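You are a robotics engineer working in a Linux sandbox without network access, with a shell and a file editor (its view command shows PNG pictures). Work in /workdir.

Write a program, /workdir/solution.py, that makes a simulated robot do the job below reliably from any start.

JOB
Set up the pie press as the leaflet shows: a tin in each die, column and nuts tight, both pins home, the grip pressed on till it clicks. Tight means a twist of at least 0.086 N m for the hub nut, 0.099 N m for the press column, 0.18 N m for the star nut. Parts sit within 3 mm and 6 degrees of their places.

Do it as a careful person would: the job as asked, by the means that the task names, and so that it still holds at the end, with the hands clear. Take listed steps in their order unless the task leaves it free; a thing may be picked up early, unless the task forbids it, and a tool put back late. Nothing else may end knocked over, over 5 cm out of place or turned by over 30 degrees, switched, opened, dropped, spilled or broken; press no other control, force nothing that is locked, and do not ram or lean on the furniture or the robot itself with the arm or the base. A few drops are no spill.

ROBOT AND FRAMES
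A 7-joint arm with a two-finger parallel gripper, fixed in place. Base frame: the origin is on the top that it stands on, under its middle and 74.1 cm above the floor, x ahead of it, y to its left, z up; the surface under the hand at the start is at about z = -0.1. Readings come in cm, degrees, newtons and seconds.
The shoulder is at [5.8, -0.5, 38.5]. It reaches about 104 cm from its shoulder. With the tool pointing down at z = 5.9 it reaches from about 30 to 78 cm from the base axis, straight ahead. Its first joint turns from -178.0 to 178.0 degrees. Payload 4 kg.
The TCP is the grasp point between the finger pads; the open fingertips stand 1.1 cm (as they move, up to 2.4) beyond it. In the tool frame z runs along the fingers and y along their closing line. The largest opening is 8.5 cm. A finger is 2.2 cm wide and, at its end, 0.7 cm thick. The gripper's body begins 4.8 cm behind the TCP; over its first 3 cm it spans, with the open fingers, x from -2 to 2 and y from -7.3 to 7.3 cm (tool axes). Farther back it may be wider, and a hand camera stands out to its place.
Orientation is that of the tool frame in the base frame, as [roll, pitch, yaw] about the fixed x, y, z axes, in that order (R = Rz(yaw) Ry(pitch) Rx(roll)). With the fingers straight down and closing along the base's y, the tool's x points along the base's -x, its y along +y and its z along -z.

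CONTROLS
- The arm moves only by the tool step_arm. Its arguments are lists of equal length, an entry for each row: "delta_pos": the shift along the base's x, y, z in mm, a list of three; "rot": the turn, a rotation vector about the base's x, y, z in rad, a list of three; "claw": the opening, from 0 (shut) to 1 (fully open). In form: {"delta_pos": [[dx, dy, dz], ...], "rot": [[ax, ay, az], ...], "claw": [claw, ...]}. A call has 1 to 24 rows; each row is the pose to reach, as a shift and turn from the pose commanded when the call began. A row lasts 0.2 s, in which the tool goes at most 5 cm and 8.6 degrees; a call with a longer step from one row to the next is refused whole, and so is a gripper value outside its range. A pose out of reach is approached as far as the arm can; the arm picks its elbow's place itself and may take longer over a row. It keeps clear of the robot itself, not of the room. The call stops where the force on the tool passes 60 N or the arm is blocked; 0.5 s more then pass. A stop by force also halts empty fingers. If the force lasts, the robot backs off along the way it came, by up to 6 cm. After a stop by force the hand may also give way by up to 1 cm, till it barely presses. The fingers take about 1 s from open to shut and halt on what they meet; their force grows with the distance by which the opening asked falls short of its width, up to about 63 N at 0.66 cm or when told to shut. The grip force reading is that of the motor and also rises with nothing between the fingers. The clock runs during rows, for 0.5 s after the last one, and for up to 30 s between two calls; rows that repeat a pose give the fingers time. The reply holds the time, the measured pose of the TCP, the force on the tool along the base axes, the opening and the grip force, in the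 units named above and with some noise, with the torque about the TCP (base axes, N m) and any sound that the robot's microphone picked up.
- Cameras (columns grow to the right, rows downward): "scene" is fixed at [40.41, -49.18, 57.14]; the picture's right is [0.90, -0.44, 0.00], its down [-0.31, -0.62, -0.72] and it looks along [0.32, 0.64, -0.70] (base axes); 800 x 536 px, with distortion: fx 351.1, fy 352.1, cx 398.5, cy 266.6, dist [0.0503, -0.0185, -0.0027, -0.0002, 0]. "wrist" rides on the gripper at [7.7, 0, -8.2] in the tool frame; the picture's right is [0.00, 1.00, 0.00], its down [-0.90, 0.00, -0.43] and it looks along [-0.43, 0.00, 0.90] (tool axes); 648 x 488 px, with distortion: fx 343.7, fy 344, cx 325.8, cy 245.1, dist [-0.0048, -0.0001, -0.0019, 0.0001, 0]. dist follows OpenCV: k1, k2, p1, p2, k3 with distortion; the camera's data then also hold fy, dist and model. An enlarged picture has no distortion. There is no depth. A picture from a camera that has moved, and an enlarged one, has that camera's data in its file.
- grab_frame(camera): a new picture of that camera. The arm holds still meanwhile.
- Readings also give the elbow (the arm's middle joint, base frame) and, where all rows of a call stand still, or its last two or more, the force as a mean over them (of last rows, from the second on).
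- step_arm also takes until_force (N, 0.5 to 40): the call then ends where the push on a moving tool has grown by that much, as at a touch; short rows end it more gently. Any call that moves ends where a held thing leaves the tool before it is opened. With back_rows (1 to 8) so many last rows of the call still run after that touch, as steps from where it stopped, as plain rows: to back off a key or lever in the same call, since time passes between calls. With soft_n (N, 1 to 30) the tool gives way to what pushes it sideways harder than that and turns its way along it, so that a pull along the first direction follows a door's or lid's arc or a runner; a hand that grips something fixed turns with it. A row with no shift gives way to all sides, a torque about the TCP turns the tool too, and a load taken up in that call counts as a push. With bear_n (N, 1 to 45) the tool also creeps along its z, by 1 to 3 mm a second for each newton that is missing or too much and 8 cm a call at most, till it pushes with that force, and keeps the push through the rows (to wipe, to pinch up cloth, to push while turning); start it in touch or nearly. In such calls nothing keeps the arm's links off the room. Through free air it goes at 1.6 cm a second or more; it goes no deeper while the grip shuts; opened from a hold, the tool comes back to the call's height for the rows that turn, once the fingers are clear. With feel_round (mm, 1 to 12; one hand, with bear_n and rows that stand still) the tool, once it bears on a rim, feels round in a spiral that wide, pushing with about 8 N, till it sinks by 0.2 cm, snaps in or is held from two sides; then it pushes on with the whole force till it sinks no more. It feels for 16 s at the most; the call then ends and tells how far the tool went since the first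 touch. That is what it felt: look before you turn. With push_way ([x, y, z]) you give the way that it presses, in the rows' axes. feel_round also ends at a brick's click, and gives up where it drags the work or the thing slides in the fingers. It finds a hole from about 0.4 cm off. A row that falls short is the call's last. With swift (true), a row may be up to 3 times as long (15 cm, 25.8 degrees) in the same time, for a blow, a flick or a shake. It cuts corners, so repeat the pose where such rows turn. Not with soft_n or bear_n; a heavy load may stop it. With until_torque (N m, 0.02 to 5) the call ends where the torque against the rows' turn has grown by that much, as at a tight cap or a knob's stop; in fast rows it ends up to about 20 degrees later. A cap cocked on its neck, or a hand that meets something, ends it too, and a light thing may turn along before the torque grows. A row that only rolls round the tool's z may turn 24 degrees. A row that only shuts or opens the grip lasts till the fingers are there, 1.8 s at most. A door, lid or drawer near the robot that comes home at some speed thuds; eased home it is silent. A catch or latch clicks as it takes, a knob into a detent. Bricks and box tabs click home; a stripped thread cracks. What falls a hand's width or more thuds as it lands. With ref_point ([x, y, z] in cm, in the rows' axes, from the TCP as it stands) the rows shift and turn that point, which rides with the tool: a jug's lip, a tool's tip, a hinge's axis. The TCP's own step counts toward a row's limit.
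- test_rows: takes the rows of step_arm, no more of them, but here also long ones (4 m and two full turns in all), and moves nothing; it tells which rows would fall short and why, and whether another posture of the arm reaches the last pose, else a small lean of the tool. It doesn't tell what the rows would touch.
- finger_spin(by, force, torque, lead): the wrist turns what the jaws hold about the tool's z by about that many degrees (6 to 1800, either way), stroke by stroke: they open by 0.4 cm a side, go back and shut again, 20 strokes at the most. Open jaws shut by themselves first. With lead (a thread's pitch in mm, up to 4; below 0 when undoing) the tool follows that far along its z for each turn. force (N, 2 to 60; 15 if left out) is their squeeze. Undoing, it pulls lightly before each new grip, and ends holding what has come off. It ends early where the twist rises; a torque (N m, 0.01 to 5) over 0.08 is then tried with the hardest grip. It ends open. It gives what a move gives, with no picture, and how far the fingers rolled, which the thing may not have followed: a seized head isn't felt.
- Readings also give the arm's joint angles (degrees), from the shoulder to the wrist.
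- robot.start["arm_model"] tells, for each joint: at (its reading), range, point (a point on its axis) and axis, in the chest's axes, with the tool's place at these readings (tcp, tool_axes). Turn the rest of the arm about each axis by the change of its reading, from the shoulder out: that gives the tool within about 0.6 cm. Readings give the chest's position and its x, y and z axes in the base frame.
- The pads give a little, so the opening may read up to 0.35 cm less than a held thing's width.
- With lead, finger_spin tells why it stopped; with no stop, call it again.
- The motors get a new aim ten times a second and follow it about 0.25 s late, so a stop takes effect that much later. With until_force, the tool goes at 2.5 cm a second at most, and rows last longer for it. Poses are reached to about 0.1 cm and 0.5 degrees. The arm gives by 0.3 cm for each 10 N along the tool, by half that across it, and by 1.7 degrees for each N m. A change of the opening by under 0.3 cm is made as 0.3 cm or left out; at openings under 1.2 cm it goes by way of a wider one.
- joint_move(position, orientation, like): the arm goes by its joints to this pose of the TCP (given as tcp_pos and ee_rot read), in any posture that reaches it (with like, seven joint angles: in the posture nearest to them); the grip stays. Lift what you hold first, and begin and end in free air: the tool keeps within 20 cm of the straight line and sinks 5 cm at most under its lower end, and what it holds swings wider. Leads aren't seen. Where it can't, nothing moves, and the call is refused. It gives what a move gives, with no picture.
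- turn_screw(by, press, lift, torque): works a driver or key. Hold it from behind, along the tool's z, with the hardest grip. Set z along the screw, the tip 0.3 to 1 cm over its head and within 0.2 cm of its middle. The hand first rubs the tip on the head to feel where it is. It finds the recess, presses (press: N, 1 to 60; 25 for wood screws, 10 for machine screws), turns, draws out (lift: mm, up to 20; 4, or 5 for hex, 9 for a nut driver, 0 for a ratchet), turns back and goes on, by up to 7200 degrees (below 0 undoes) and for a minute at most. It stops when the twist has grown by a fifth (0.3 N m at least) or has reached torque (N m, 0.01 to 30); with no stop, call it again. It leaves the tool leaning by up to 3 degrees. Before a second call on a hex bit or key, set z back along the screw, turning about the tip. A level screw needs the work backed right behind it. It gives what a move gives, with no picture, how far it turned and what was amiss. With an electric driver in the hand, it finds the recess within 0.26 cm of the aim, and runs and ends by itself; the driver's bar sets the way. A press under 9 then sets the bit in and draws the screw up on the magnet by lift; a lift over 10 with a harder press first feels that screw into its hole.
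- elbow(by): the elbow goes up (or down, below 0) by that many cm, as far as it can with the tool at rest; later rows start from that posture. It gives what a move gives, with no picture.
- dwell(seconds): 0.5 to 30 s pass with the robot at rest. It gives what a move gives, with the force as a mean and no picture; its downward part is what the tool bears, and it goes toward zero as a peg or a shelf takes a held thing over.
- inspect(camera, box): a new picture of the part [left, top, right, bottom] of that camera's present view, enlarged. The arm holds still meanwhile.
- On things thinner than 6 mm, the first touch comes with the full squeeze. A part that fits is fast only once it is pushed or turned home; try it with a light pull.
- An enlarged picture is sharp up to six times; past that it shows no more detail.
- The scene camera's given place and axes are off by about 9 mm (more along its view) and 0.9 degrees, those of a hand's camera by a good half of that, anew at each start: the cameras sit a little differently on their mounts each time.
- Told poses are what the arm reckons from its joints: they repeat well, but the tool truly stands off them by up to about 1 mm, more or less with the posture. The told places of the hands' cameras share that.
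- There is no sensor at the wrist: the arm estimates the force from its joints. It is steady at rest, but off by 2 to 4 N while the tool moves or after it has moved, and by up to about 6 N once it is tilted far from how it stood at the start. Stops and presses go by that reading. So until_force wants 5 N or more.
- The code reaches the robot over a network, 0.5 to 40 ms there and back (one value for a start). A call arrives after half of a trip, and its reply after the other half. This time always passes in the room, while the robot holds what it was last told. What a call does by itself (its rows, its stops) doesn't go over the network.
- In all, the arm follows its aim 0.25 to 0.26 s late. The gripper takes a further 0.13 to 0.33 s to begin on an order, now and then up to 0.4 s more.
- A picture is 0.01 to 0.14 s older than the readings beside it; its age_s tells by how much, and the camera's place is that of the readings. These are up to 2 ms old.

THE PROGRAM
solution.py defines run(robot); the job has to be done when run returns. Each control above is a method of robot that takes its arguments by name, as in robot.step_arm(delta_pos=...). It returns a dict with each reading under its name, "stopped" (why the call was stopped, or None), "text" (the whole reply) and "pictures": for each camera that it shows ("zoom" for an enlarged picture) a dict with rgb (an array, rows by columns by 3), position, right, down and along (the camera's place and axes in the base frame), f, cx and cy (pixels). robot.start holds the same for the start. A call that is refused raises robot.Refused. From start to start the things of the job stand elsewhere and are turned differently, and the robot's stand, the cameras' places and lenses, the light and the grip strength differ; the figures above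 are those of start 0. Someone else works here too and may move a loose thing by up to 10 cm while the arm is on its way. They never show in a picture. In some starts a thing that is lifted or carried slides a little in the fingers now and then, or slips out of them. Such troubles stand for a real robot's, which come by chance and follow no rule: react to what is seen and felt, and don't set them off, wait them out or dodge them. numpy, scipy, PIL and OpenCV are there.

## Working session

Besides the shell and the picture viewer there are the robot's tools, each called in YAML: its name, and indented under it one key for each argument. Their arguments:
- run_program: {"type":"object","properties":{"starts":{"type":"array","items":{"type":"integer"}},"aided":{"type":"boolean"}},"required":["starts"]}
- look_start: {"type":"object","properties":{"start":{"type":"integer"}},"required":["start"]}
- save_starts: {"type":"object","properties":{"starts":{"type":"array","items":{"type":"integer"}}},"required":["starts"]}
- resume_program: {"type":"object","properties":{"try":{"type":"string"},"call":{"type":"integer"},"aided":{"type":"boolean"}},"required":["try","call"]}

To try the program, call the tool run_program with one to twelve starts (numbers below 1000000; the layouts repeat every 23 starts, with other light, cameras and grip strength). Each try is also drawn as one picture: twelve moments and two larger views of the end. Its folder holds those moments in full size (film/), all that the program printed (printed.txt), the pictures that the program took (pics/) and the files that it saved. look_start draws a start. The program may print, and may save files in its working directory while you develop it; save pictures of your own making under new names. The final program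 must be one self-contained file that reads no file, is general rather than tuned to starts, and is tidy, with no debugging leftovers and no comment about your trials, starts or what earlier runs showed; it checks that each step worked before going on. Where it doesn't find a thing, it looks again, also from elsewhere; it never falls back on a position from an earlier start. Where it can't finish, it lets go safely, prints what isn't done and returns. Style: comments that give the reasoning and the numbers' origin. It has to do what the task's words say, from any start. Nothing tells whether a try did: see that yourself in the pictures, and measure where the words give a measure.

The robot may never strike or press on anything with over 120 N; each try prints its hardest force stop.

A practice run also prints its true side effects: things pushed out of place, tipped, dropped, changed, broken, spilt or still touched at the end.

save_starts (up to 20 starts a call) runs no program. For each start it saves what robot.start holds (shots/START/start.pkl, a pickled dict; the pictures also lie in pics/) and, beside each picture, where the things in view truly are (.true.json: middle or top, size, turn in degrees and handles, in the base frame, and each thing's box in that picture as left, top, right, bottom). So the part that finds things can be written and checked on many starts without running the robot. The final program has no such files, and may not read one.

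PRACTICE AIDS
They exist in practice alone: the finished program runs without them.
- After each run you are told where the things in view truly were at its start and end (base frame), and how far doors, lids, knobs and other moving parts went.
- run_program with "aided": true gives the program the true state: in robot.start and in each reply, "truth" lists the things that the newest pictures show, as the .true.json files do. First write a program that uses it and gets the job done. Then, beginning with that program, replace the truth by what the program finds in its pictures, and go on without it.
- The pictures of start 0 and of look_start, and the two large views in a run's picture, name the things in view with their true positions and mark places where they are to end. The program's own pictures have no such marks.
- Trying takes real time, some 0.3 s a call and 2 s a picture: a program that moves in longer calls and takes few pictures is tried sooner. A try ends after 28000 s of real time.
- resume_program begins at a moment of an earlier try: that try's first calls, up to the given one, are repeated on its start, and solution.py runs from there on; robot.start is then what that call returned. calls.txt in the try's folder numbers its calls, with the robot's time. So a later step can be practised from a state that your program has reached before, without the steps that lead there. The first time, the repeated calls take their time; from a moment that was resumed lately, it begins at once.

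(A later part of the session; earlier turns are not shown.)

View /workdir/tmp/v.png

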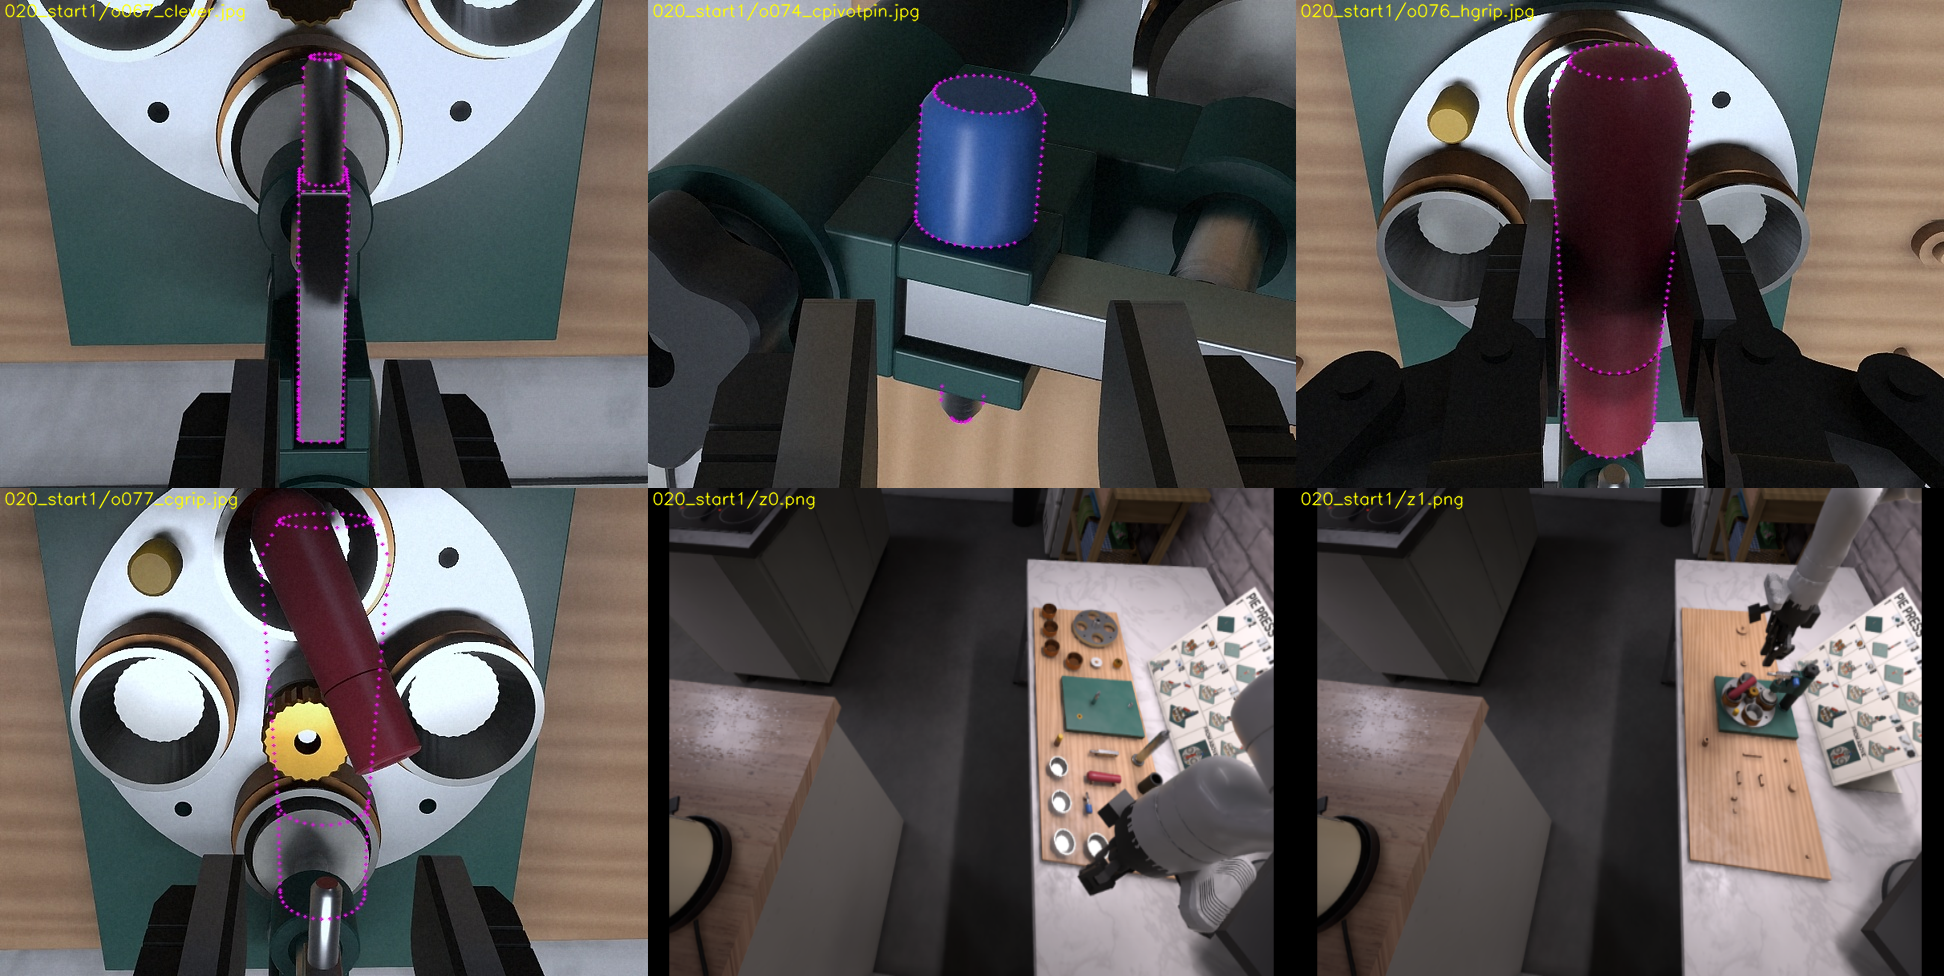

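```bash
cd /workdir && ls -la src dev && wc -l src/* dev/* && cat src/10_base.py src/20_solids.py src/30_kit.py
```

```text
# Notes (pie press)
Leaflet (tmp/leaflet.png): 1 plate; 2 column on stud; 3 sleeve on column + washer on spindle; 4 turntable; 5 hub nut + index pin;
6 four dies; 7 four tins; 8 punch in the tin next to the column; 9 head over column+punch stem; 10 lever in the head's slot + star nut;
11 pivot pin (from the index pin's side); 12 grip on the lever tang (click).
Kit layout on the board is the same in all starts; board yaw 128..143 deg, shifted; far die at the limit of reach (104 cm). Start 3 does not run.
Arm = Kinova Gen3 + Robotiq 2F-85. dev/lib0.py + dev/eN.py -> solution.py for experiments.
dev:
total 96
drwxr-xr-x  2 agent agent  4096 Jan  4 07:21 .
drwxr-xr-x 10 agent agent  4096 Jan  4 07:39 ..
-rw-r--r--  1 agent agent  2043 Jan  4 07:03 defs2.py
-rw-r--r--  1 agent agent   286 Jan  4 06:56 e1.py
-rw-r--r--  1 agent agent  1726 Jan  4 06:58 e2.py
-rw-r--r--  1 agent agent  2770 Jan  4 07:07 e3.py
-rw-r--r--  1 agent agent 14209 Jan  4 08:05 e4.py
-rw-r--r--  1 agent agent   822 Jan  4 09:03 e5.py
-rw-r--r--  1 agent agent   827 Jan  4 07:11 h1.py
-rw-r--r--  1 agent agent  1588 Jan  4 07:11 h2.py
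-rw-r--r--  1 agent agent  4384 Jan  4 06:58 lib0.py
-rw-r--r--  1 agent agent   478 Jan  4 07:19 m.py
-rw-r--r--  1 agent agent  2088 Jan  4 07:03 o1.py
-rw-r--r--  1 agent agent  2743 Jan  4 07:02 o2.py
-rw-r--r--  1 agent agent  2653 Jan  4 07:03 o3.py
-rw-r--r--  1 agent agent   711 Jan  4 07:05 o4.py
-rw-r--r--  1 agent agent  4982 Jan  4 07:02 off.py
-rw-r--r--  1 agent agent   980 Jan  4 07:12 p1.py
-rwxr-xr-x  1 agent agent   360 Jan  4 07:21 res.sh

src:
total 60
drwxr-xr-x  2 agent agent  4096 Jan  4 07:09 .
drwxr-xr-x 10 agent agent  4096 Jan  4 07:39 ..
-rw-r--r--  1 agent agent  1837 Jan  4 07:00 10_base.py
-rw-r--r--  1 agent agent  6471 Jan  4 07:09 20_solids.py
-rw-r--r--  1 agent agent  5730 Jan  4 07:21 30_kit.py
-rw-r--r--  1 agent agent 12093 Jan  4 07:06 40_vision.py
-rw-r--r--  1 agent agent  7426 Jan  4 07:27 50_arm.py
-rw-r--r--  1 agent agent  8791 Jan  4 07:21 60_plan.py
   74 src/10_base.py
  149 src/20_solids.py
   87 src/30_kit.py
  215 src/40_vision.py
  156 src/50_arm.py
  153 src/60_plan.py
   22 dev/defs2.py
    9 dev/e1.py
   30 dev/e2.py
   42 dev/e3.py
  203 dev/e4.py
   14 dev/e5.py
   13 dev/h1.py
   24 dev/h2.py
   77 dev/lib0.py
    7 dev/m.py
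   29 dev/o1.py
   31 dev/o2.py
   42 dev/o3.py
   14 dev/o4.py
   81 dev/off.py
   18 dev/p1.py
    5 dev/res.sh
 1495 total
import cv2
import numpy as np
from scipy.spatial.transform import Rotation


# ---------------------------------------------------------------------------
# Poses. Lengths are in cm and angles in degrees; a pose is a 4 x 4 matrix.
# ---------------------------------------------------------------------------

X, Y, Z = np.eye(3)


def vec(*values):
    return np.array(values, float)


def norm(v):
    return float(np.linalg.norm(v))


def unit(v):
    return np.asarray(v, float) / max(norm(v), 1e-12)


def shift(*offset):
    """A pure shift, given as three numbers or as one vector."""
    pose = np.eye(4)
    pose[:3, 3] = offset if len(offset) == 3 else offset[0]
    return pose


def turn(rotvec):
    """A pure turn, given as its axis times its angle."""
    pose = np.eye(4)
    pose[:3, :3] = cv2.Rodrigues(np.radians(np.asarray(rotvec, float)))[0]
    return pose


def turn_about(point, rotvec):
    return shift(point) @ turn(rotvec) @ shift(-np.asarray(point, float))


def inv(pose):
    out = np.eye(4)
    out[:3, :3] = pose[:3, :3].T
    out[:3, 3] = -pose[:3, :3].T @ pose[:3, 3]
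    return out


def apply(pose, points):
    return np.asarray(points, float) @ pose[:3, :3].T + pose[:3, 3]


def place(pose):
    return pose[:3, 3].copy()


def turn_between(start, goal):
    """The turn (axis times angle, outer axes) that takes one pose's attitude to another's."""
    return Rotation.from_matrix(goal[:3, :3] @ start[:3, :3].T).as_rotvec(degrees=True)


def swing(start, goal):
    """The least turn that takes one direction to another."""
    axis = np.cross(start, goal)
    return unit(axis) * np.degrees(np.arctan2(norm(axis), np.dot(start, goal)))


def heading(v):
    return float(np.degrees(np.arctan2(v[1], v[0])))


def wrap(angle, period=360.0):
    return (angle + period / 2) % period - period / 2


# ---------------------------------------------------------------------------
# Solids. Each gives the points of its edges as seen from an eye, with their
# tangents, and tells which points it hides from that eye.
# ---------------------------------------------------------------------------

SKIN = 0.012    # a sight line has to cut this deep into a solid to count as hidden


def line_points(a, b, gap):
    count = max(2, int(norm(b - a) / gap + 0.37))
    share = (np.arange(count)[:, None] + 0.5) / count
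    return a + share * (b - a), np.tile(unit(b - a), (count, 1))


def circle_points(radius, z, gap):
    count = max(16, int(2 * np.pi * radius / gap))
    angle = np.arange(count) * 2 * np.pi / count
    c, s = np.cos(angle), np.sin(angle)
    return np.c_[radius * c, radius * s, np.full(count, z)], np.c_[-s, c, np.zeros(count)]


class Lathe:
    """A turned solid. The profile lists (radius, height) anticlockwise: out along the bottom, up
    the outside, in along the top. Its corners listed in `soft` show no edge."""

    def __init__(self, profile, pose=np.eye(4), soft=()):
        self.profile, self.pose, self.soft = np.array(profile, float), pose, soft

    def edges(self, eye, gap):
        found = [circle_points(r, z, gap) for i, (r, z) in enumerate(self.profile)
                 if r > 0 and i not in self.soft]
        away, bearing = np.hypot(eye[0], eye[1]), np.arctan2(eye[1], eye[0])
        for (r0, z0), (r1, z1) in zip(self.profile, self.profile[1:]):
            if z1 - z0 < 0.25:
                continue
            # A cone's outline lies where its tangent plane passes through the eye.
            at_eye = r0 + (r1 - r0) * (eye[2] - z0) / (z1 - z0)
            if abs(at_eye) < away:
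                for side in (-1, 1):
                    angle = bearing + side * np.arccos(at_eye / away)
                    out = vec(np.cos(angle), np.sin(angle), 0)
                    found.append(line_points(r0 * out + z0 * Z, r1 * out + z1 * Z, gap))
        return found

    def surface(self, gap):
        rings = [self.profile]
        for a, b in zip(self.profile, self.profile[1:]):
            if norm(b - a) > 1.5 * gap:
                rings.append(line_points(a, b, gap)[0])
        return np.vstack([circle_points(r, z, gap)[0] for r, z in np.vstack(rings)])

    def hides(self, points, eye):
        ray = eye - points
        length = np.linalg.norm(ray, axis=1)
        ray /= length[:, None]
        (px, py, pz), (dx, dy, dz) = points.T, ray.T
        hidden = np.zeros(len(points), bool)
        for (r0, z0), (r1, z1) in zip(self.profile, np.roll(self.profile, -1, 0)):
            if abs(z1 - z0) < 1e-3:
                t = (z0 - pz) / np.where(abs(dz) < 1e-9, 1e-9, dz)
                r = np.hypot(px + t * dx, py + t * dy)
                hidden |= (t > 4 * SKIN) & (t < length) & (r > min(r0, r1)) & (r < max(r0, r1) - SKIN)
            elif max(r0, r1) > 0:
                slope = (r1 - r0) / (z1 - z0)
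                r = r0 - SKIN * np.sign(z1 - z0) + slope * (pz - z0)
                a = dx ** 2 + dy ** 2 - (slope * dz) ** 2 + 1e-12
                b = px * dx + py * dy - r * slope * dz
                root = b ** 2 - a * (px ** 2 + py ** 2 - r ** 2)
                for side in (-1, 1):
                    t = (side * np.sqrt(np.maximum(root, 0)) - b) / a
                    z = pz + t * dz
                    hidden |= (root > 0) & (t > 4 * SKIN) & (t < length) & (z > min(z0, z1)) & (z < max(z0, z1))
        return hidden


class Block:
    """A box between two corners; one that is not `sharp` only hides things."""

    def __init__(self, low, high, pose=np.eye(4), sharp=True):
        self.low, self.high = np.minimum(low, high).astype(float), np.maximum(low, high).astype(float)
        self.pose, self.sharp = pose, sharp

    def edges(self, eye, gap):
        found = []
        for axis in range(3) if self.sharp else ():
            for corner in ((0, 0, 0), (0, 0, 1), (0, 1, 0), (0, 1, 1)):
                a = np.where(np.roll(corner, axis), self.high, self.low)
                b = a.copy()
                b[axis] = self.high[axis]
                found.append(line_points(a, b, gap))
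        return found

    def surface(self, gap):
        axes = [np.linspace(a, b, int((b - a) / gap) + 2) for a, b in zip(self.low, self.high)]
        points = np.stack(np.meshgrid(*axes), -1).reshape(-1, 3)
        return points[((points == self.low) | (points == self.high)).any(1)]

    def hides(self, points, eye):
        ray = eye - points + 1e-9
        a, b = (self.low + SKIN - points) / ray, (self.high - SKIN - points) / ray
        enter, leave = np.minimum(a, b).max(1), np.maximum(a, b).min(1)
        return (enter < leave) & (leave > 0) & (leave < 1)


class Loop:
    """A closed line on a surface, such as a hole's mouth: a circle, or a wavy one with `lobes`."""

    def __init__(self, radius, pose, lobes=0, wave=0.0):
        self.radius, self.pose, self.lobes, self.wave = radius, pose, lobes, wave

    def edges(self, eye, gap):
        points = circle_points(self.radius, 0.0, gap)[0]
        angle = np.arctan2(points[:, 1], points[:, 0])
        points *= 1 + self.wave / self.radius * np.cos(self.lobes * angle)[:, None]
        tangents = np.roll(points, -1, 0) - np.roll(points, 1, 0)
        return [(points, tangents / np.linalg.norm(tangents, axis=1)[:, None])]

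    def surface(self, gap):
        return self.edges(None, gap)[0][0]

    def hides(self, points, eye):
        return np.zeros(len(points), bool)


def all_edges(shape, eye, gap):
    """Edge points and tangents of a shape (a list of solids), hidden or not, in its own frame."""
    points, tangents = [], []
    for solid in shape:
        for p, t in solid.edges(apply(inv(solid.pose), eye), gap):
            points.append(apply(solid.pose, p))
            tangents.append(t @ solid.pose[:3, :3].T)
    return np.vstack(points), np.vstack(tangents)


def surface_of(shape, gap=0.5):
    return np.vstack([apply(solid.pose, solid.surface(gap)) for solid in shape])


def hidden_by(bodies, points, eye):
    """Which of the points any of the bodies, pairs of shape and pose, hides from the eye."""
    hidden = np.zeros(len(points), bool)
    for shape, pose in bodies:
        for solid in shape:
            back = inv(pose @ solid.pose)
            left = np.flatnonzero(~hidden)
            hidden[left] = solid.hides(apply(back, points[left]), apply(back, eye))
    return hidden


# ---------------------------------------------------------------------------
# The kit. Sizes were measured by fitting these solids to enlarged pictures
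# taken from several sides. The press frame has its origin at the spindle's
# foot on the base plate, y toward the column's stud and z up. Each part's own
# z is its axis and points up when the part stands as in the leaflet.
# ---------------------------------------------------------------------------

BOARD = -1.75           # top of the wooden board that the parts lie on
BOARD_LOW, BOARD_HIGH = vec(-43.0, -17.5), vec(43.0, 16.0)
COLUMN_Y = 11.8         # stud for the column
DIE_RING = 5.4          # radius on which the turntable carries the dies
BUSH = vec(4.95, -4.95, 0)      # hole in the plate for the index pin
PIVOT = vec(0, -3.22, 5.19)     # cross hole of the head, in the head's frame
Z_TO_X, Z_TO_FRONT = turn(90 * Y), turn(90 * X)

PLATE = [Block((-9.5, -9.5, -1.5), (9.5, 14.5, 0)), Loop(0.8, shift(BUSH)), Loop(0.365, shift(BUSH))]
SPINDLE = [Lathe([(0, 0), (0.6, 0), (0.6, 3.72), (0.45, 3.87), (0.39, 3.87), (0.39, 4.96), (0.3, 5.06),
                  (0, 5.06)], soft=(2, 4))]
STUD = [Lathe([(0, 0), (0.49, 0), (0.49, 1.31), (0.4, 1.42), (0, 1.42)], shift(0, COLUMN_Y, 0))]

COLUMN = [Lathe([(0, 0), (1.69, 0), (1.69, 0.79), (1.095, 0.79), (1.095, 13.1), (0.89, 13.31), (0.39, 13.31),
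                 (0.39, 14.47), (0.3, 14.57), (0, 14.57)], soft=(4,))]
SLEEVE = [Lathe([(1.135, 0), (1.6, 0), (1.6, 6.16), (1.25, 6.2), (1.135, 6.08)])]
WASHER = [Lathe([(0.635, 0.05), (2.0, 0.05), (2.0, 0.25), (1.95, 0.3), (0.69, 0.3), (0.635, 0.25)], soft=(0, 3, 5))]
TURNTABLE = ([Lathe([(0.62, 0), (8.5, 0), (8.5, 1.0), (1.48, 1.0), (1.48, 3.5), (0.62, 3.5)])]
             + [Loop(2.335, turn(90 * k * Z) @ shift(DIE_RING, 0, 1.0)) for k in range(4)]
             + [Loop(0.33, turn(90 * k * Z) @ shift(BUSH + Z)) for k in range(4)])
HUB_NUT = [Lathe([(0.43, 0), (0.92, 0), (0.92, 0.63), (1.47, 0.63), (1.47, 1.72), (1.375, 1.8), (0.43, 1.8)])]
INDEX_PIN = [Lathe([(0, 0), (0.15, 0), (0.3, 0.2), (0.3, 2.4), (0.8, 2.4), (0.8, 4.05), (0.65, 4.2), (0, 4.2)],
                   soft=(2, 5))]
DIE = [Lathe([(0, 0), (2.18, 0), (2.3, 0.12), (2.3, 0.8), (2.87, 0.8), (2.87, 2.69), (2.37, 2.69),
              (1.83, 1.18), (0, 1.18)])]
TIN = [Lathe([(0, 0), (1.73, 0), (2.44, 2.08), (2.7, 2.08), (2.7, 2.16), (2.395, 2.16), (1.67, 0.08),
              (0, 0.08)], soft=(2, 3))]
PUNCH = [Lathe([(0, 0), (1.45, 0), (2.155, 2.56), (0.6, 2.56), (0.6, 9.48), (0.48, 9.6), (0, 9.6)], soft=(4,))]
HEAD = ([Lathe([(1.13, 0), (1.79, 0), (1.79, 6.37), (1.28, 6.37), (1.13, 6.22)]),
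         Lathe([(0.64, 0), (1.395, 0), (1.395, 2.33), (0.84, 2.33), (0.64, 2.16)], shift(0, -6.4, 0)),
         Block((-1.09, -1.42, 0), (1.09, -5.55, 2.33)), Block((-1.09, -1.42, 2.33), (1.09, -4.3, 4.42)),
         Block((-1.09, -1.42, 4.42), (1.09, -2.42, 6.05))]
        + [Block((side * 0.575, -2.42, 4.42), (side * 1.09, -4.3, 6.05)) for side in (-1, 1)]
        + [Loop(0.32, shift(PIVOT + side * 1.09 * X) @ Z_TO_X) for side in (-1, 1)])
STAR_NUT = [Lathe([(0.43, 0), (0.9, 0), (0.9, 0.24), (1.45, 0.48), (1.45, 0.72), (1.45, 0.96), (1.45, 1.2),
                   (1.45, 1.44), (1.45, 1.66), (1.36, 1.78), (0.43, 1.78)], soft=range(2, 10)),
            Loop(1.536, shift(1.78 * Z), 6, 0.173), Loop(1.625, shift(1.68 * Z), 6, 0.173),
            Loop(1.625, shift(0.61 * Z), 6, 0.173)]
# The lever's origin is its cross hole; it points along -y, as it does in the press.
LEVER = ([Block((-0.48, 0.7, -0.7), (0.48, -5.2, 0.7)),
          Lathe([(0, 5.2), (0.4, 5.2), (0.4, 7.48), (0.28, 7.6), (0, 7.6)], Z_TO_FRONT, soft=(2,))]
         + [Loop(0.335, shift(side * 0.48 * X) @ Z_TO_X) for side in (-1, 1)])
# The pivot pin's origin is its tip, the grip's is its mouth.
PIVOT_PIN = [Lathe([(0, 0), (0.145, 0), (0.3, 0.2), (0.3, 3.2), (0.8, 3.2), (0.8, 4.85), (0.645, 5.0), (0, 5.0)],
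                   soft=(2, 5))]
GRIP = [Lathe([(0.41, 0), (1.05, 0), (1.05, 2.59), (1.285, 8.16), (0.895, 8.9), (0, 8.9), (0, 2.59),
               (0.41, 2.59)], soft=(3, 7))]


# ---------------------------------------------------------------------------
# The hand, as boxes in the tool frame.
# ---------------------------------------------------------------------------

FULL_OPENING = 8.5


def fingertip(opening):
    """How far the fingertips stand beyond the TCP. They swing on 5.75 cm links, which gives
    the stated 1.1 cm when open and 2.4 cm when nearly shut."""
    return np.sqrt(5.75 ** 2 - (opening / 2 - 0.57) ** 2) - 3.3


def hand_shape(opening):
    half, tip = opening / 2, fingertip(opening)
    boxes = [((-2.0, -7.3, -10.0), (2.0, 7.3, -4.8)),       # body with the finger links
             ((-3.8, -2.7, -15.0), (3.8, 2.7, -8.5)),       # round housing, as two boxes
             ((-2.7, -3.8, -15.0), (2.7, 3.8, -8.5)),
             ((-4.6, -3.3, -35.0), (4.6, 3.3, -14.0)),      # wrist, likewise
             ((-3.3, -4.6, -35.0), (3.3, 4.6, -14.0)),
             ((-5.3, -1.6, -11.5), (-3.0, 1.6, -7.9)),      # block opposite the camera
             ((3.0, -2.4, -14.0), (10.6, 2.4, -7.2)),       # hand camera on its bracket
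             ((3.0, -4.6, -19.0), (8.5, 4.6, -13.0))]       # housing on the wrist
    for side in (-1, 1):
        boxes += [((-1.1, side * half, tip - 3.8), (1.1, side * (half + 0.75), tip)),
                  ((-1.1, side * half, tip - 3.8), (1.1, side * (half + 1.3), tip - 1.2)),
                  ((-1.95, side * (half + 0.15), -4.8), (1.95, side * (half + 1.4), tip - 3.8)),
                  ((-1.4, side * (half + 1.4), -4.8), (1.4, side * (half + 3.15), tip - 3.8))]
    return [Block(low, high, sharp=False) for low, high in boxes]
```

```bash
cd /workdir && cat src/40_vision.py src/50_arm.py
```

```text
# ---------------------------------------------------------------------------
# Seeing. A part is found by laying the edges of its model over a picture.
# Edges, unlike colours, survive changes of light and the mirror finish of the
# metal parts.
# ---------------------------------------------------------------------------

DIRECTIONS = 12         # edge directions told apart in a coarse search
MODEL_ERROR = 0.012     # how far a modelled edge may lie from the real one


class View:
    """An enlarged, and hence undistorted, picture with the pose of its camera."""

    def __init__(self, picture, mount, hand):
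        self.image = np.asarray(picture["rgb"], np.float32)
        self.f = picture["f"]
        self.centre = vec(picture["cx"], picture["cy"]) - 0.5
        self.size = vec(*self.image.shape[1::-1])
        self.told = camera_pose(picture)
        self.pose = self.told @ mount
        self.hand = hand
        self.smooth = cv2.GaussianBlur(self.image, (0, 0), 1.0)
        # Most pixels lie on no edge, so the median step between neighbours is the grain.
        self.grain = max(0.5, float(np.median(np.linalg.norm(np.diff(self.smooth[::3], axis=1), axis=2))))
        self.maps = {}

    def pixels(self, in_camera):
        return self.centre + self.f * in_camera[..., :2] / np.maximum(in_camera[..., 2:], 0.1)

    def scale_at(self, point):
        """Pixels per cm at a point."""
        return self.f / max(apply(inv(self.pose), point)[2], 5.0)

    def outline(self, shape, pose, others, spacing, camera=None):
        """The shape's edge points that show in this picture, about `spacing` pixels apart: their
        places in the shape's frame, their normals in the picture and their weights."""
        camera = self.pose if camera is None else camera
        gap = spacing / self.scale_at(place(pose))
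        points, tangents = all_edges(shape, apply(inv(pose), place(camera)), gap)
        seen = inv(camera) @ pose
        pixels = self.pixels(apply(seen, points))
        along = self.pixels(apply(seen, points + 0.1 * gap * tangents)) - pixels
        length = np.linalg.norm(along, axis=1) + 1e-9
        keep = np.flatnonzero(((pixels > 4) & (pixels < self.size - 5)).all(1))
        keep = keep[~hidden_by([(shape, pose), self.hand] + others, apply(pose, points[keep]), place(camera))]
        normals = np.c_[along[keep, 1], -along[keep, 0]] / length[keep, None]
        return points[keep], normals, np.minimum(1.0, 10 * length[keep] / spacing)

    def edges_across(self, pixels, normals, reach):
        """Offsets and strengths (0 to 1) of the picture's edges along each normal."""
        steps = np.arange(-reach - 1.5, reach + 2)
        tangents = np.c_[-normals[:, 1], normals[:, 0]]
        colour = 0
        for aside in (-2.5, 0, 2.5):
            at = np.float32((pixels + aside * tangents)[:, None] + steps[:, None] * normals[:, None])
            colour = colour + cv2.remap(self.smooth, at[..., 0], at[..., 1], cv2.INTER_LINEAR,
                                        borderMode=cv2.BORDER_REPLICATE) / 3
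        slope = np.linalg.norm(np.diff(colour, axis=1), axis=2)
        before, here, after = slope[:, :-2], slope[:, 1:-1], slope[:, 2:]
        peak = (here > before) & (here >= after)
        offset = np.arange(-reach, reach + 1) + peak * 0.5 * (before - after) / np.minimum(
            before - 2 * here + after, -1e-6)
        clear = np.maximum(here - 1.4 * self.grain, 0) * peak
        return offset, clear / (clear + 2 * self.grain)

    def direction_maps(self, shrink):
        """For each direction, how clearly an edge with that normal runs at or next to each pixel
        of the picture made `shrink` times smaller."""
        if shrink not in self.maps:
            small = cv2.resize(self.image, None, fx=1 / shrink, fy=1 / shrink, interpolation=cv2.INTER_AREA)
            small = np.log(cv2.GaussianBlur(small, (0, 0), 0.6 if shrink > 1 else 1.0) + 25)
            gx, gy = (cv2.Scharr(small, cv2.CV_32F, i, 1 - i) / 32 for i in (1, 0))
            cos2, sin2 = (gx * gx - gy * gy).sum(2), (2 * gx * gy).sum(2)
            power = np.hypot(cos2, sin2) + 1e-9
            strength = power / (power + 0.06 ** 2)      # the wood's grain stays below 6 % a pixel
            maps = []
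            for angle in np.arange(DIRECTIONS) * 2 * np.pi / DIRECTIONS:
                agree = np.maximum((cos2 * np.cos(angle) + sin2 * np.sin(angle)) / power, 0) ** 3
                near = cv2.dilate(np.float32(strength * agree), np.ones((3, 3), np.uint8))
                maps.append(cv2.GaussianBlur(near, (0, 0), 0.7))
            self.maps[shrink] = np.array(maps)
        return self.maps[shrink]

    def scan(self, shape, pose, others, shifts, step):
        """How well the shape's edges match the picture at each of the shifts, `step` cm apart."""
        shrink = int(np.clip(round(step * self.scale_at(place(pose)) / 2.2), 1, 12))
        points, normals, weights = self.outline(shape, pose, others, 3.5 * shrink)
        if len(points) < 8:
            return np.zeros(len(shifts))
        maps = self.direction_maps(shrink)
        direction = np.rint(np.arctan2(normals[:, 1], normals[:, 0]) * DIRECTIONS / np.pi).astype(int) % DIRECTIONS
        seen = apply(inv(self.pose) @ pose, points) + (shifts @ self.pose[:3, :3])[:, None]
        col, row = np.moveaxis(np.floor((self.pixels(seen) + 0.5) / shrink).astype(int), -1, 0)
        inside = (col >= 0) & (col < maps.shape[2]) & (row >= 0) & (row < maps.shape[1])
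        return (maps[direction, row * inside, col * inside] * inside) @ weights / (weights.sum() + 2)

    def match(self, shape, pose, others):
        """The share of the shape's visible edges that the picture confirms, to about 0.3 mm."""
        points, normals, weights = self.outline(shape, pose, others, 6)
        if len(points) < 12:
            return 0.0
        slack = max(1.1, 0.022 * self.scale_at(place(pose)))
        offset, strength = self.edges_across(self.pixels(apply(inv(self.pose) @ pose, points)), normals,
                                             int(3 * slack) + 1)
        hit = (np.minimum(1, 1.5 * strength) * np.exp(-0.5 * (offset / slack) ** 2)).max(1)
        return float(hit @ weights / (weights.sum() + 3))


def camera_pose(picture):
    pose = shift(picture["position"])
    axes = np.c_[picture["right"], picture["down"], picture["along"]]
    pose[:3, :3] = Rotation.from_matrix(axes).as_matrix()
    return pose


def fit_edges(terms, start, spread, windows):
    """Adjusts parameters till model edges lie on picture edges.

    A term is (view, shape, bodies that may hide it, function from the parameters to the poses
    of camera and shape). `spread` says how far each parameter is expected to lie from zero; with
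    a spread of zero it is left alone. Each round accepts edges within one of the `windows` (cm).
    """
    values, spread = np.array(start, float), np.array(spread, float)
    free = np.flatnonzero(spread)
    for window in windows:
        outlines = []
        for view, shape, others, poses in terms:
            camera, pose = poses(values)
            points, normals, weights = view.outline(shape, pose, others, 7, camera)
            if len(points) > 5:
                outlines.append((view, poses, points, normals, weights, view.scale_at(place(pose))))
        for _ in range(3):
            normal_matrix, pull = np.diag(spread[free] ** -2.0), -values[free] / spread[free] ** 2
            for view, poses, points, normals, weights, scale in outlines:
                trials = [values] + [values + 1e-4 * np.eye(len(values))[i] for i in free]
                pixels, *moved = [view.pixels(apply(inv(camera) @ pose, points))
                                  for camera, pose in map(poses, trials)]
                slopes = ((np.array(moved) - pixels) * normals).sum(2).T / 1e-4
                width = max(1.2, window * scale)
                offset, strength = view.edges_across(pixels, normals, int(2.5 * width) + 1)
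                merit = strength * np.exp(-0.5 * (offset / width) ** 2)
                error = offset[np.arange(len(points)), merit.argmax(1)]
                # Neighbouring points share their errors, so a shape counts as 40 measurements at most.
                weight = (merit.max(1) * weights * 40 / max(weights.sum(), 200)
                          / max(0.4, MODEL_ERROR * scale) ** 2)
                normal_matrix = normal_matrix + slopes.T @ (slopes * weight[:, None])
                pull = pull + slopes.T @ (weight * error)
            values[free] += np.linalg.solve(normal_matrix, pull)
    return values


def nudged(pose, frame, values):
    """The pose after a shift and a turn (six values) along and about the axes of a frame."""
    return frame @ shift(values[:3]) @ turn(values[3:6]) @ inv(frame) @ pose


def grid(reach, step):
    """Points `step` apart that fill a box with the half sizes `reach`."""
    axes = [np.arange(-int(r / step + 0.5), int(r / step + 0.5) + 1) * step for r in reach]
    return np.stack(np.meshgrid(*axes, indexing="ij"), -1).reshape(-1, len(reach))


def best_apart(scores, points, count, apart):
    """Indices of the best scores whose points lie at least `apart` from each other."""
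    scores, chosen = np.array(scores, float), []
    while len(chosen) < count and scores.max() > 0:
        chosen.append(int(scores.argmax()))
        scores[np.linalg.norm(points - points[chosen[-1]], axis=1) < apart] = 0
    return chosen


def locate(view, shape, pose, others, frame, spread, reach, step, turns=((0, 0, 0),), tries=3):
    """Finds a shape near a pose: a coarse search over shifts up to `reach` and over `turns` in the
    frame's axes, then a fine fit from the best places. Returns the pose and its match."""
    shifts = grid(reach, step)
    starts = np.array([np.r_[s, t] for t in turns for s in shifts])
    scores = np.concatenate([view.scan(shape, nudged(pose, frame, np.r_[0, 0, 0, t]), others,
                                       shifts @ frame[:3, :3].T, step) for t in turns])
    term = (view, shape, others, lambda values: (view.pose, nudged(pose, frame, values)))
    best = pose, 0.0
    for index in best_apart(scores, starts * vec(1, 1, 1, 0.05, 0.05, 0.05), tries, 1.7 * step):
        found = nudged(pose, frame, fit_edges([term], starts[index], spread, (0.6 * step, 0.3 * step, 0.02)))
        quality = view.match(shape, found, others)
        if quality > best[1]:
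            best = found, quality
    return best


def plate_candidates(view):
    """Rough poses of the press frame. The picture is laid flat onto the plate's height; the plate
    is the 19 x 24 cm patch that is less orange than the board on each of its sides."""
    cell, height = 0.5, 2.8     # table at about -0.5, board 1.5 and plate 1.8 high
    xs, ys = np.meshgrid(np.arange(10, 115, cell), np.arange(-80, 80, cell))
    seen = apply(inv(view.pose), np.dstack([xs, ys, np.full(xs.shape, height)]))
    at = np.float32(np.where(seen[..., 2:] > 5, view.pixels(seen), -9))
    flat = cv2.remap(view.smooth, at[..., 0], at[..., 1], cv2.INTER_LINEAR)
    orange = np.clip((2 * flat[..., 0] - flat[..., 1] - flat[..., 2]) / (flat.sum(2) + 60), -0.25, 0.3)
    offsets = grid((18, 18), cell)[:, ::-1]
    side = int(np.sqrt(len(offsets)))
    best = 0.0, None
    for yaw in range(0, 180, 4):
        x, y = (offsets @ turn(yaw * Z)[:2, :2]).T
        masks = [(abs(x) < 9.5) & (abs(y) < 12)]
        masks += [(abs(x - s * 11) < 1.5) & (abs(y) < 12) for s in (-1, 1)]
        masks += [(abs(y - s * 13) < 1.0) & (abs(x) < 9.5) for s in (-1, 1)]
        inner, *around = [cv2.filter2D(orange, -1, np.float32(m / m.sum()).reshape(side, side)) for m in masks]
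        contrast = (np.mean(around, 0) + np.min(around, 0)) / 2 - inner
        index = np.unravel_index(contrast.argmax(), contrast.shape)
        if contrast[index] > best[0]:
            best = contrast[index], shift(xs[index], ys[index], height) @ turn(yaw * Z)
    if best[0] < 0.12:
        return []
    return [best[1] @ turn(half * Z) @ shift(-2.5 * Y) for half in (0, 180)]


# ---------------------------------------------------------------------------
# The arm.
# ---------------------------------------------------------------------------

DOWN = np.diag([-1.0, 1.0, -1.0, 1.0])      # fingers down, camera on the side of the robot
SHOULDER = vec(6.0, 0.0, 38.5)
UPPER_ARM, FOREARM, HAND_LENGTH = 42.1, 31.4, 31.0      # from the joint places in the arm's model


class Trouble(Exception):
    """A step did not go as planned."""


class Dropped(Trouble):
    """The held part has left the fingers."""


def tool_pose(point, yaw, lean=0.0):
    """Fingers down with the camera looking toward the heading `yaw`, then leant toward it."""
    return shift(point) @ turn(yaw * Z) @ turn(-lean * Y) @ DOWN


def bearing(point):
    return heading(point[:2] - SHOULDER[:2])


def lean_and_yaw(pose):
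    """Splits a tool attitude into a lean from the vertical and a yaw. Joint 7 is at its middle
    with the yaw 90 degrees to the right of the arm's bearing; the yaw is counted from there
    without a jump, so that going evenly from one yaw to another stays within its range."""
    lean = swing(-Z, pose[:3, 2])
    middle = bearing(place(pose)) - 90
    return lean, middle + wrap(heading((turn(-lean) @ pose @ DOWN)[:3, 0]) - middle)


def reach_margin(pose):
    """How comfortably the arm reaches a tool pose with its elbow up, roughly in cm to spare."""
    to_wrist = place(pose) - HAND_LENGTH * pose[:3, 2] - SHOULDER
    span = norm(to_wrist)
    # The elbow bends by 2 to 145 degrees, which puts the wrist 24.3 to 73.5 cm from the shoulder.
    margin = min(span - 24.6, 73.4 - span, norm(to_wrist[:2]) - 16)
    if margin < 0:
        return margin
    dip = np.degrees(np.arccos((span ** 2 + FOREARM ** 2 - UPPER_ARM ** 2) / (2 * span * FOREARM)))
    forearm = turn(dip * unit(np.cross(Z, to_wrist)))[:3, :3] @ to_wrist
    bend = norm(swing(forearm, pose[:3, 2]))                    # joint 6 ends at 117 degrees
    twist = abs(lean_and_yaw(pose)[1] - bearing(place(pose)) + 90)      # joint 7 ends at 175
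    return min(margin, (110 - bend) / 4, (140 - twist) / 8)


class Arm:
    """Moves the tool to absolute poses and keeps the latest readings. Rows count from the pose last
    commanded, which the robot does not tell; `aim` is this program's reckoning of it."""

    def __init__(self, robot):
        self.robot = robot
        self.read(robot.start)
        self.aim, self.samples = self.pose, 1
        self.claw = min(1.0, self.width / FULL_OPENING)

    def read(self, reply):
        self.reply = reply
        self.pose = shift(reply["tcp_pos"])
        self.pose[:3, :3] = Rotation.from_euler("xyz", reply["ee_rot"], degrees=True).as_matrix()
        self.force, self.width = vec(*reply["force"]), reply["width"]

    def call(self, control, **arguments):
        """Runs a control that leaves the tool at a pose of its own choosing."""
        self.read(getattr(self.robot, control)(**arguments))
        self.aim, self.samples = self.pose, 1
        return self.reply

    def follow(self, poses, **options):
        """Goes through the poses, a row each. Returns why it stopped, or None."""
        for first in range(0, len(poses), 24):
            rows = poses[first:first + 24]
            self.read(self.robot.step_arm(
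                delta_pos=[(10 * (place(row) - place(self.aim))).tolist() for row in rows],
                rot=[np.radians(turn_between(self.aim, row)).tolist() for row in rows],
                claw=[self.claw] * len(rows), **options))
            self.aim = rows[-1]
            # After a stop, or short of a pose out of reach, the robot goes on from where it stands.
            if self.reply["stopped"] or "out of reach" in self.reply["text"]:
                self.aim, self.samples = self.pose, 0
            if self.reply["stopped"]:
                return self.reply["stopped"]
        return None

    def move(self, *goals, pace=4.0, **options):
        """Goes through the goals in straight lines, `pace` cm a row."""
        poses, start = [], self.aim
        for goal in goals:
            poses += between(start, goal, pace, min(7.0, 2 * pace))
            start = goal
        return self.follow(poses, **options)

    def slide(self, offset, **options):
        return self.move(shift(offset) @ self.aim, **options)

    def glide(self, *goals, pace=4.0):
        """A move that comes to rest in free air, which takes three more rows. There the tool lands
        within 1 mm of the commanded pose, so the mean of such landings corrects the reckoning."""
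        stopped = self.move(*goals, *[goals[-1]] * 3, pace=pace)
        miss, twist = place(self.pose) - place(self.aim), turn_between(self.aim, self.pose)
        self.samples = min(self.samples + 1, 6) if norm(miss) < 0.16 and norm(twist) < 0.7 else 1
        self.aim = shift(miss / self.samples) @ turn_about(place(self.aim), twist / self.samples) @ self.aim
        return stopped

    def open_to(self, opening):
        self.claw = float(np.clip(opening / FULL_OPENING, 0, 1))
        return self.follow([self.aim])


def between(start, goal, pace, turn_pace):
    """Evenly spaced poses from one pose (left out) to another."""
    (lean0, yaw0), (lean1, yaw1) = lean_and_yaw(start), lean_and_yaw(goal)
    way = place(goal) - place(start)
    count = int(max(norm(way) / pace, (norm(lean1 - lean0) + abs(yaw1 - yaw0)) / turn_pace)) + 1
    return [shift(place(start) + s * way) @ turn(lean0 + s * (lean1 - lean0))
            @ turn((yaw0 + s * (yaw1 - yaw0)) * Z) @ DOWN for s in np.arange(1, count + 1) / count]


class Eye:
    """The hand camera. `mount` is how it truly sits against its told pose."""

    def __init__(self, robot, arm):
        self.robot, self.arm = robot, arm
        self.lens = robot.start["pictures"]["wrist"]
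        self.on_tool = inv(arm.pose) @ camera_pose(self.lens)
        self.mount = np.eye(4)

    def picture(self, camera, box=None):
        rows, columns = self.robot.start["pictures"][camera]["rgb"].shape[:2]
        box = np.clip([0, 0, columns, rows] if box is None else box, 0, [columns, rows] * 2)
        picture = self.robot.inspect(camera=camera, box=[float(edge) for edge in box])["pictures"]["zoom"]
        return View(picture, self.mount if camera == "wrist" else np.eye(4),
                    (hand_shape(self.arm.width), self.arm.pose))

    def look_at(self, points, margin):
        """An enlarged picture that holds the points with `margin` cm around them."""
        seen = apply(inv(self.arm.pose @ self.on_tool @ self.mount), points)
        scale = self.lens["f"] / np.maximum(seen[:, 2:], 3.0)
        pixels = vec(self.lens["cx"], self.lens["cy"]) + seen[:, :2] * scale
        size = vec(*self.lens["rgb"].shape[1::-1])
        low = np.clip((pixels - margin * scale).min(0), 0, size)
        high = np.clip((pixels + margin * scale).max(0), 0, size)
        half = size / 2 * max(1 / 6, *((high - low) / size))       # sharp up to six times
        middle = np.clip((low + high) / 2, half, size - half)
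        return self.picture("wrist", np.r_[middle - half, middle + half])

    def viewpoint(self, target, distance, yaw, lean):
        """The tool pose that has the target a little above the picture's middle, clear of the fingers."""
        attitude = tool_pose((0, 0, 0), yaw, lean)
        return shift(target - apply(attitude @ self.on_tool, distance * unit((0, -0.2, 1)))) @ attitude
```

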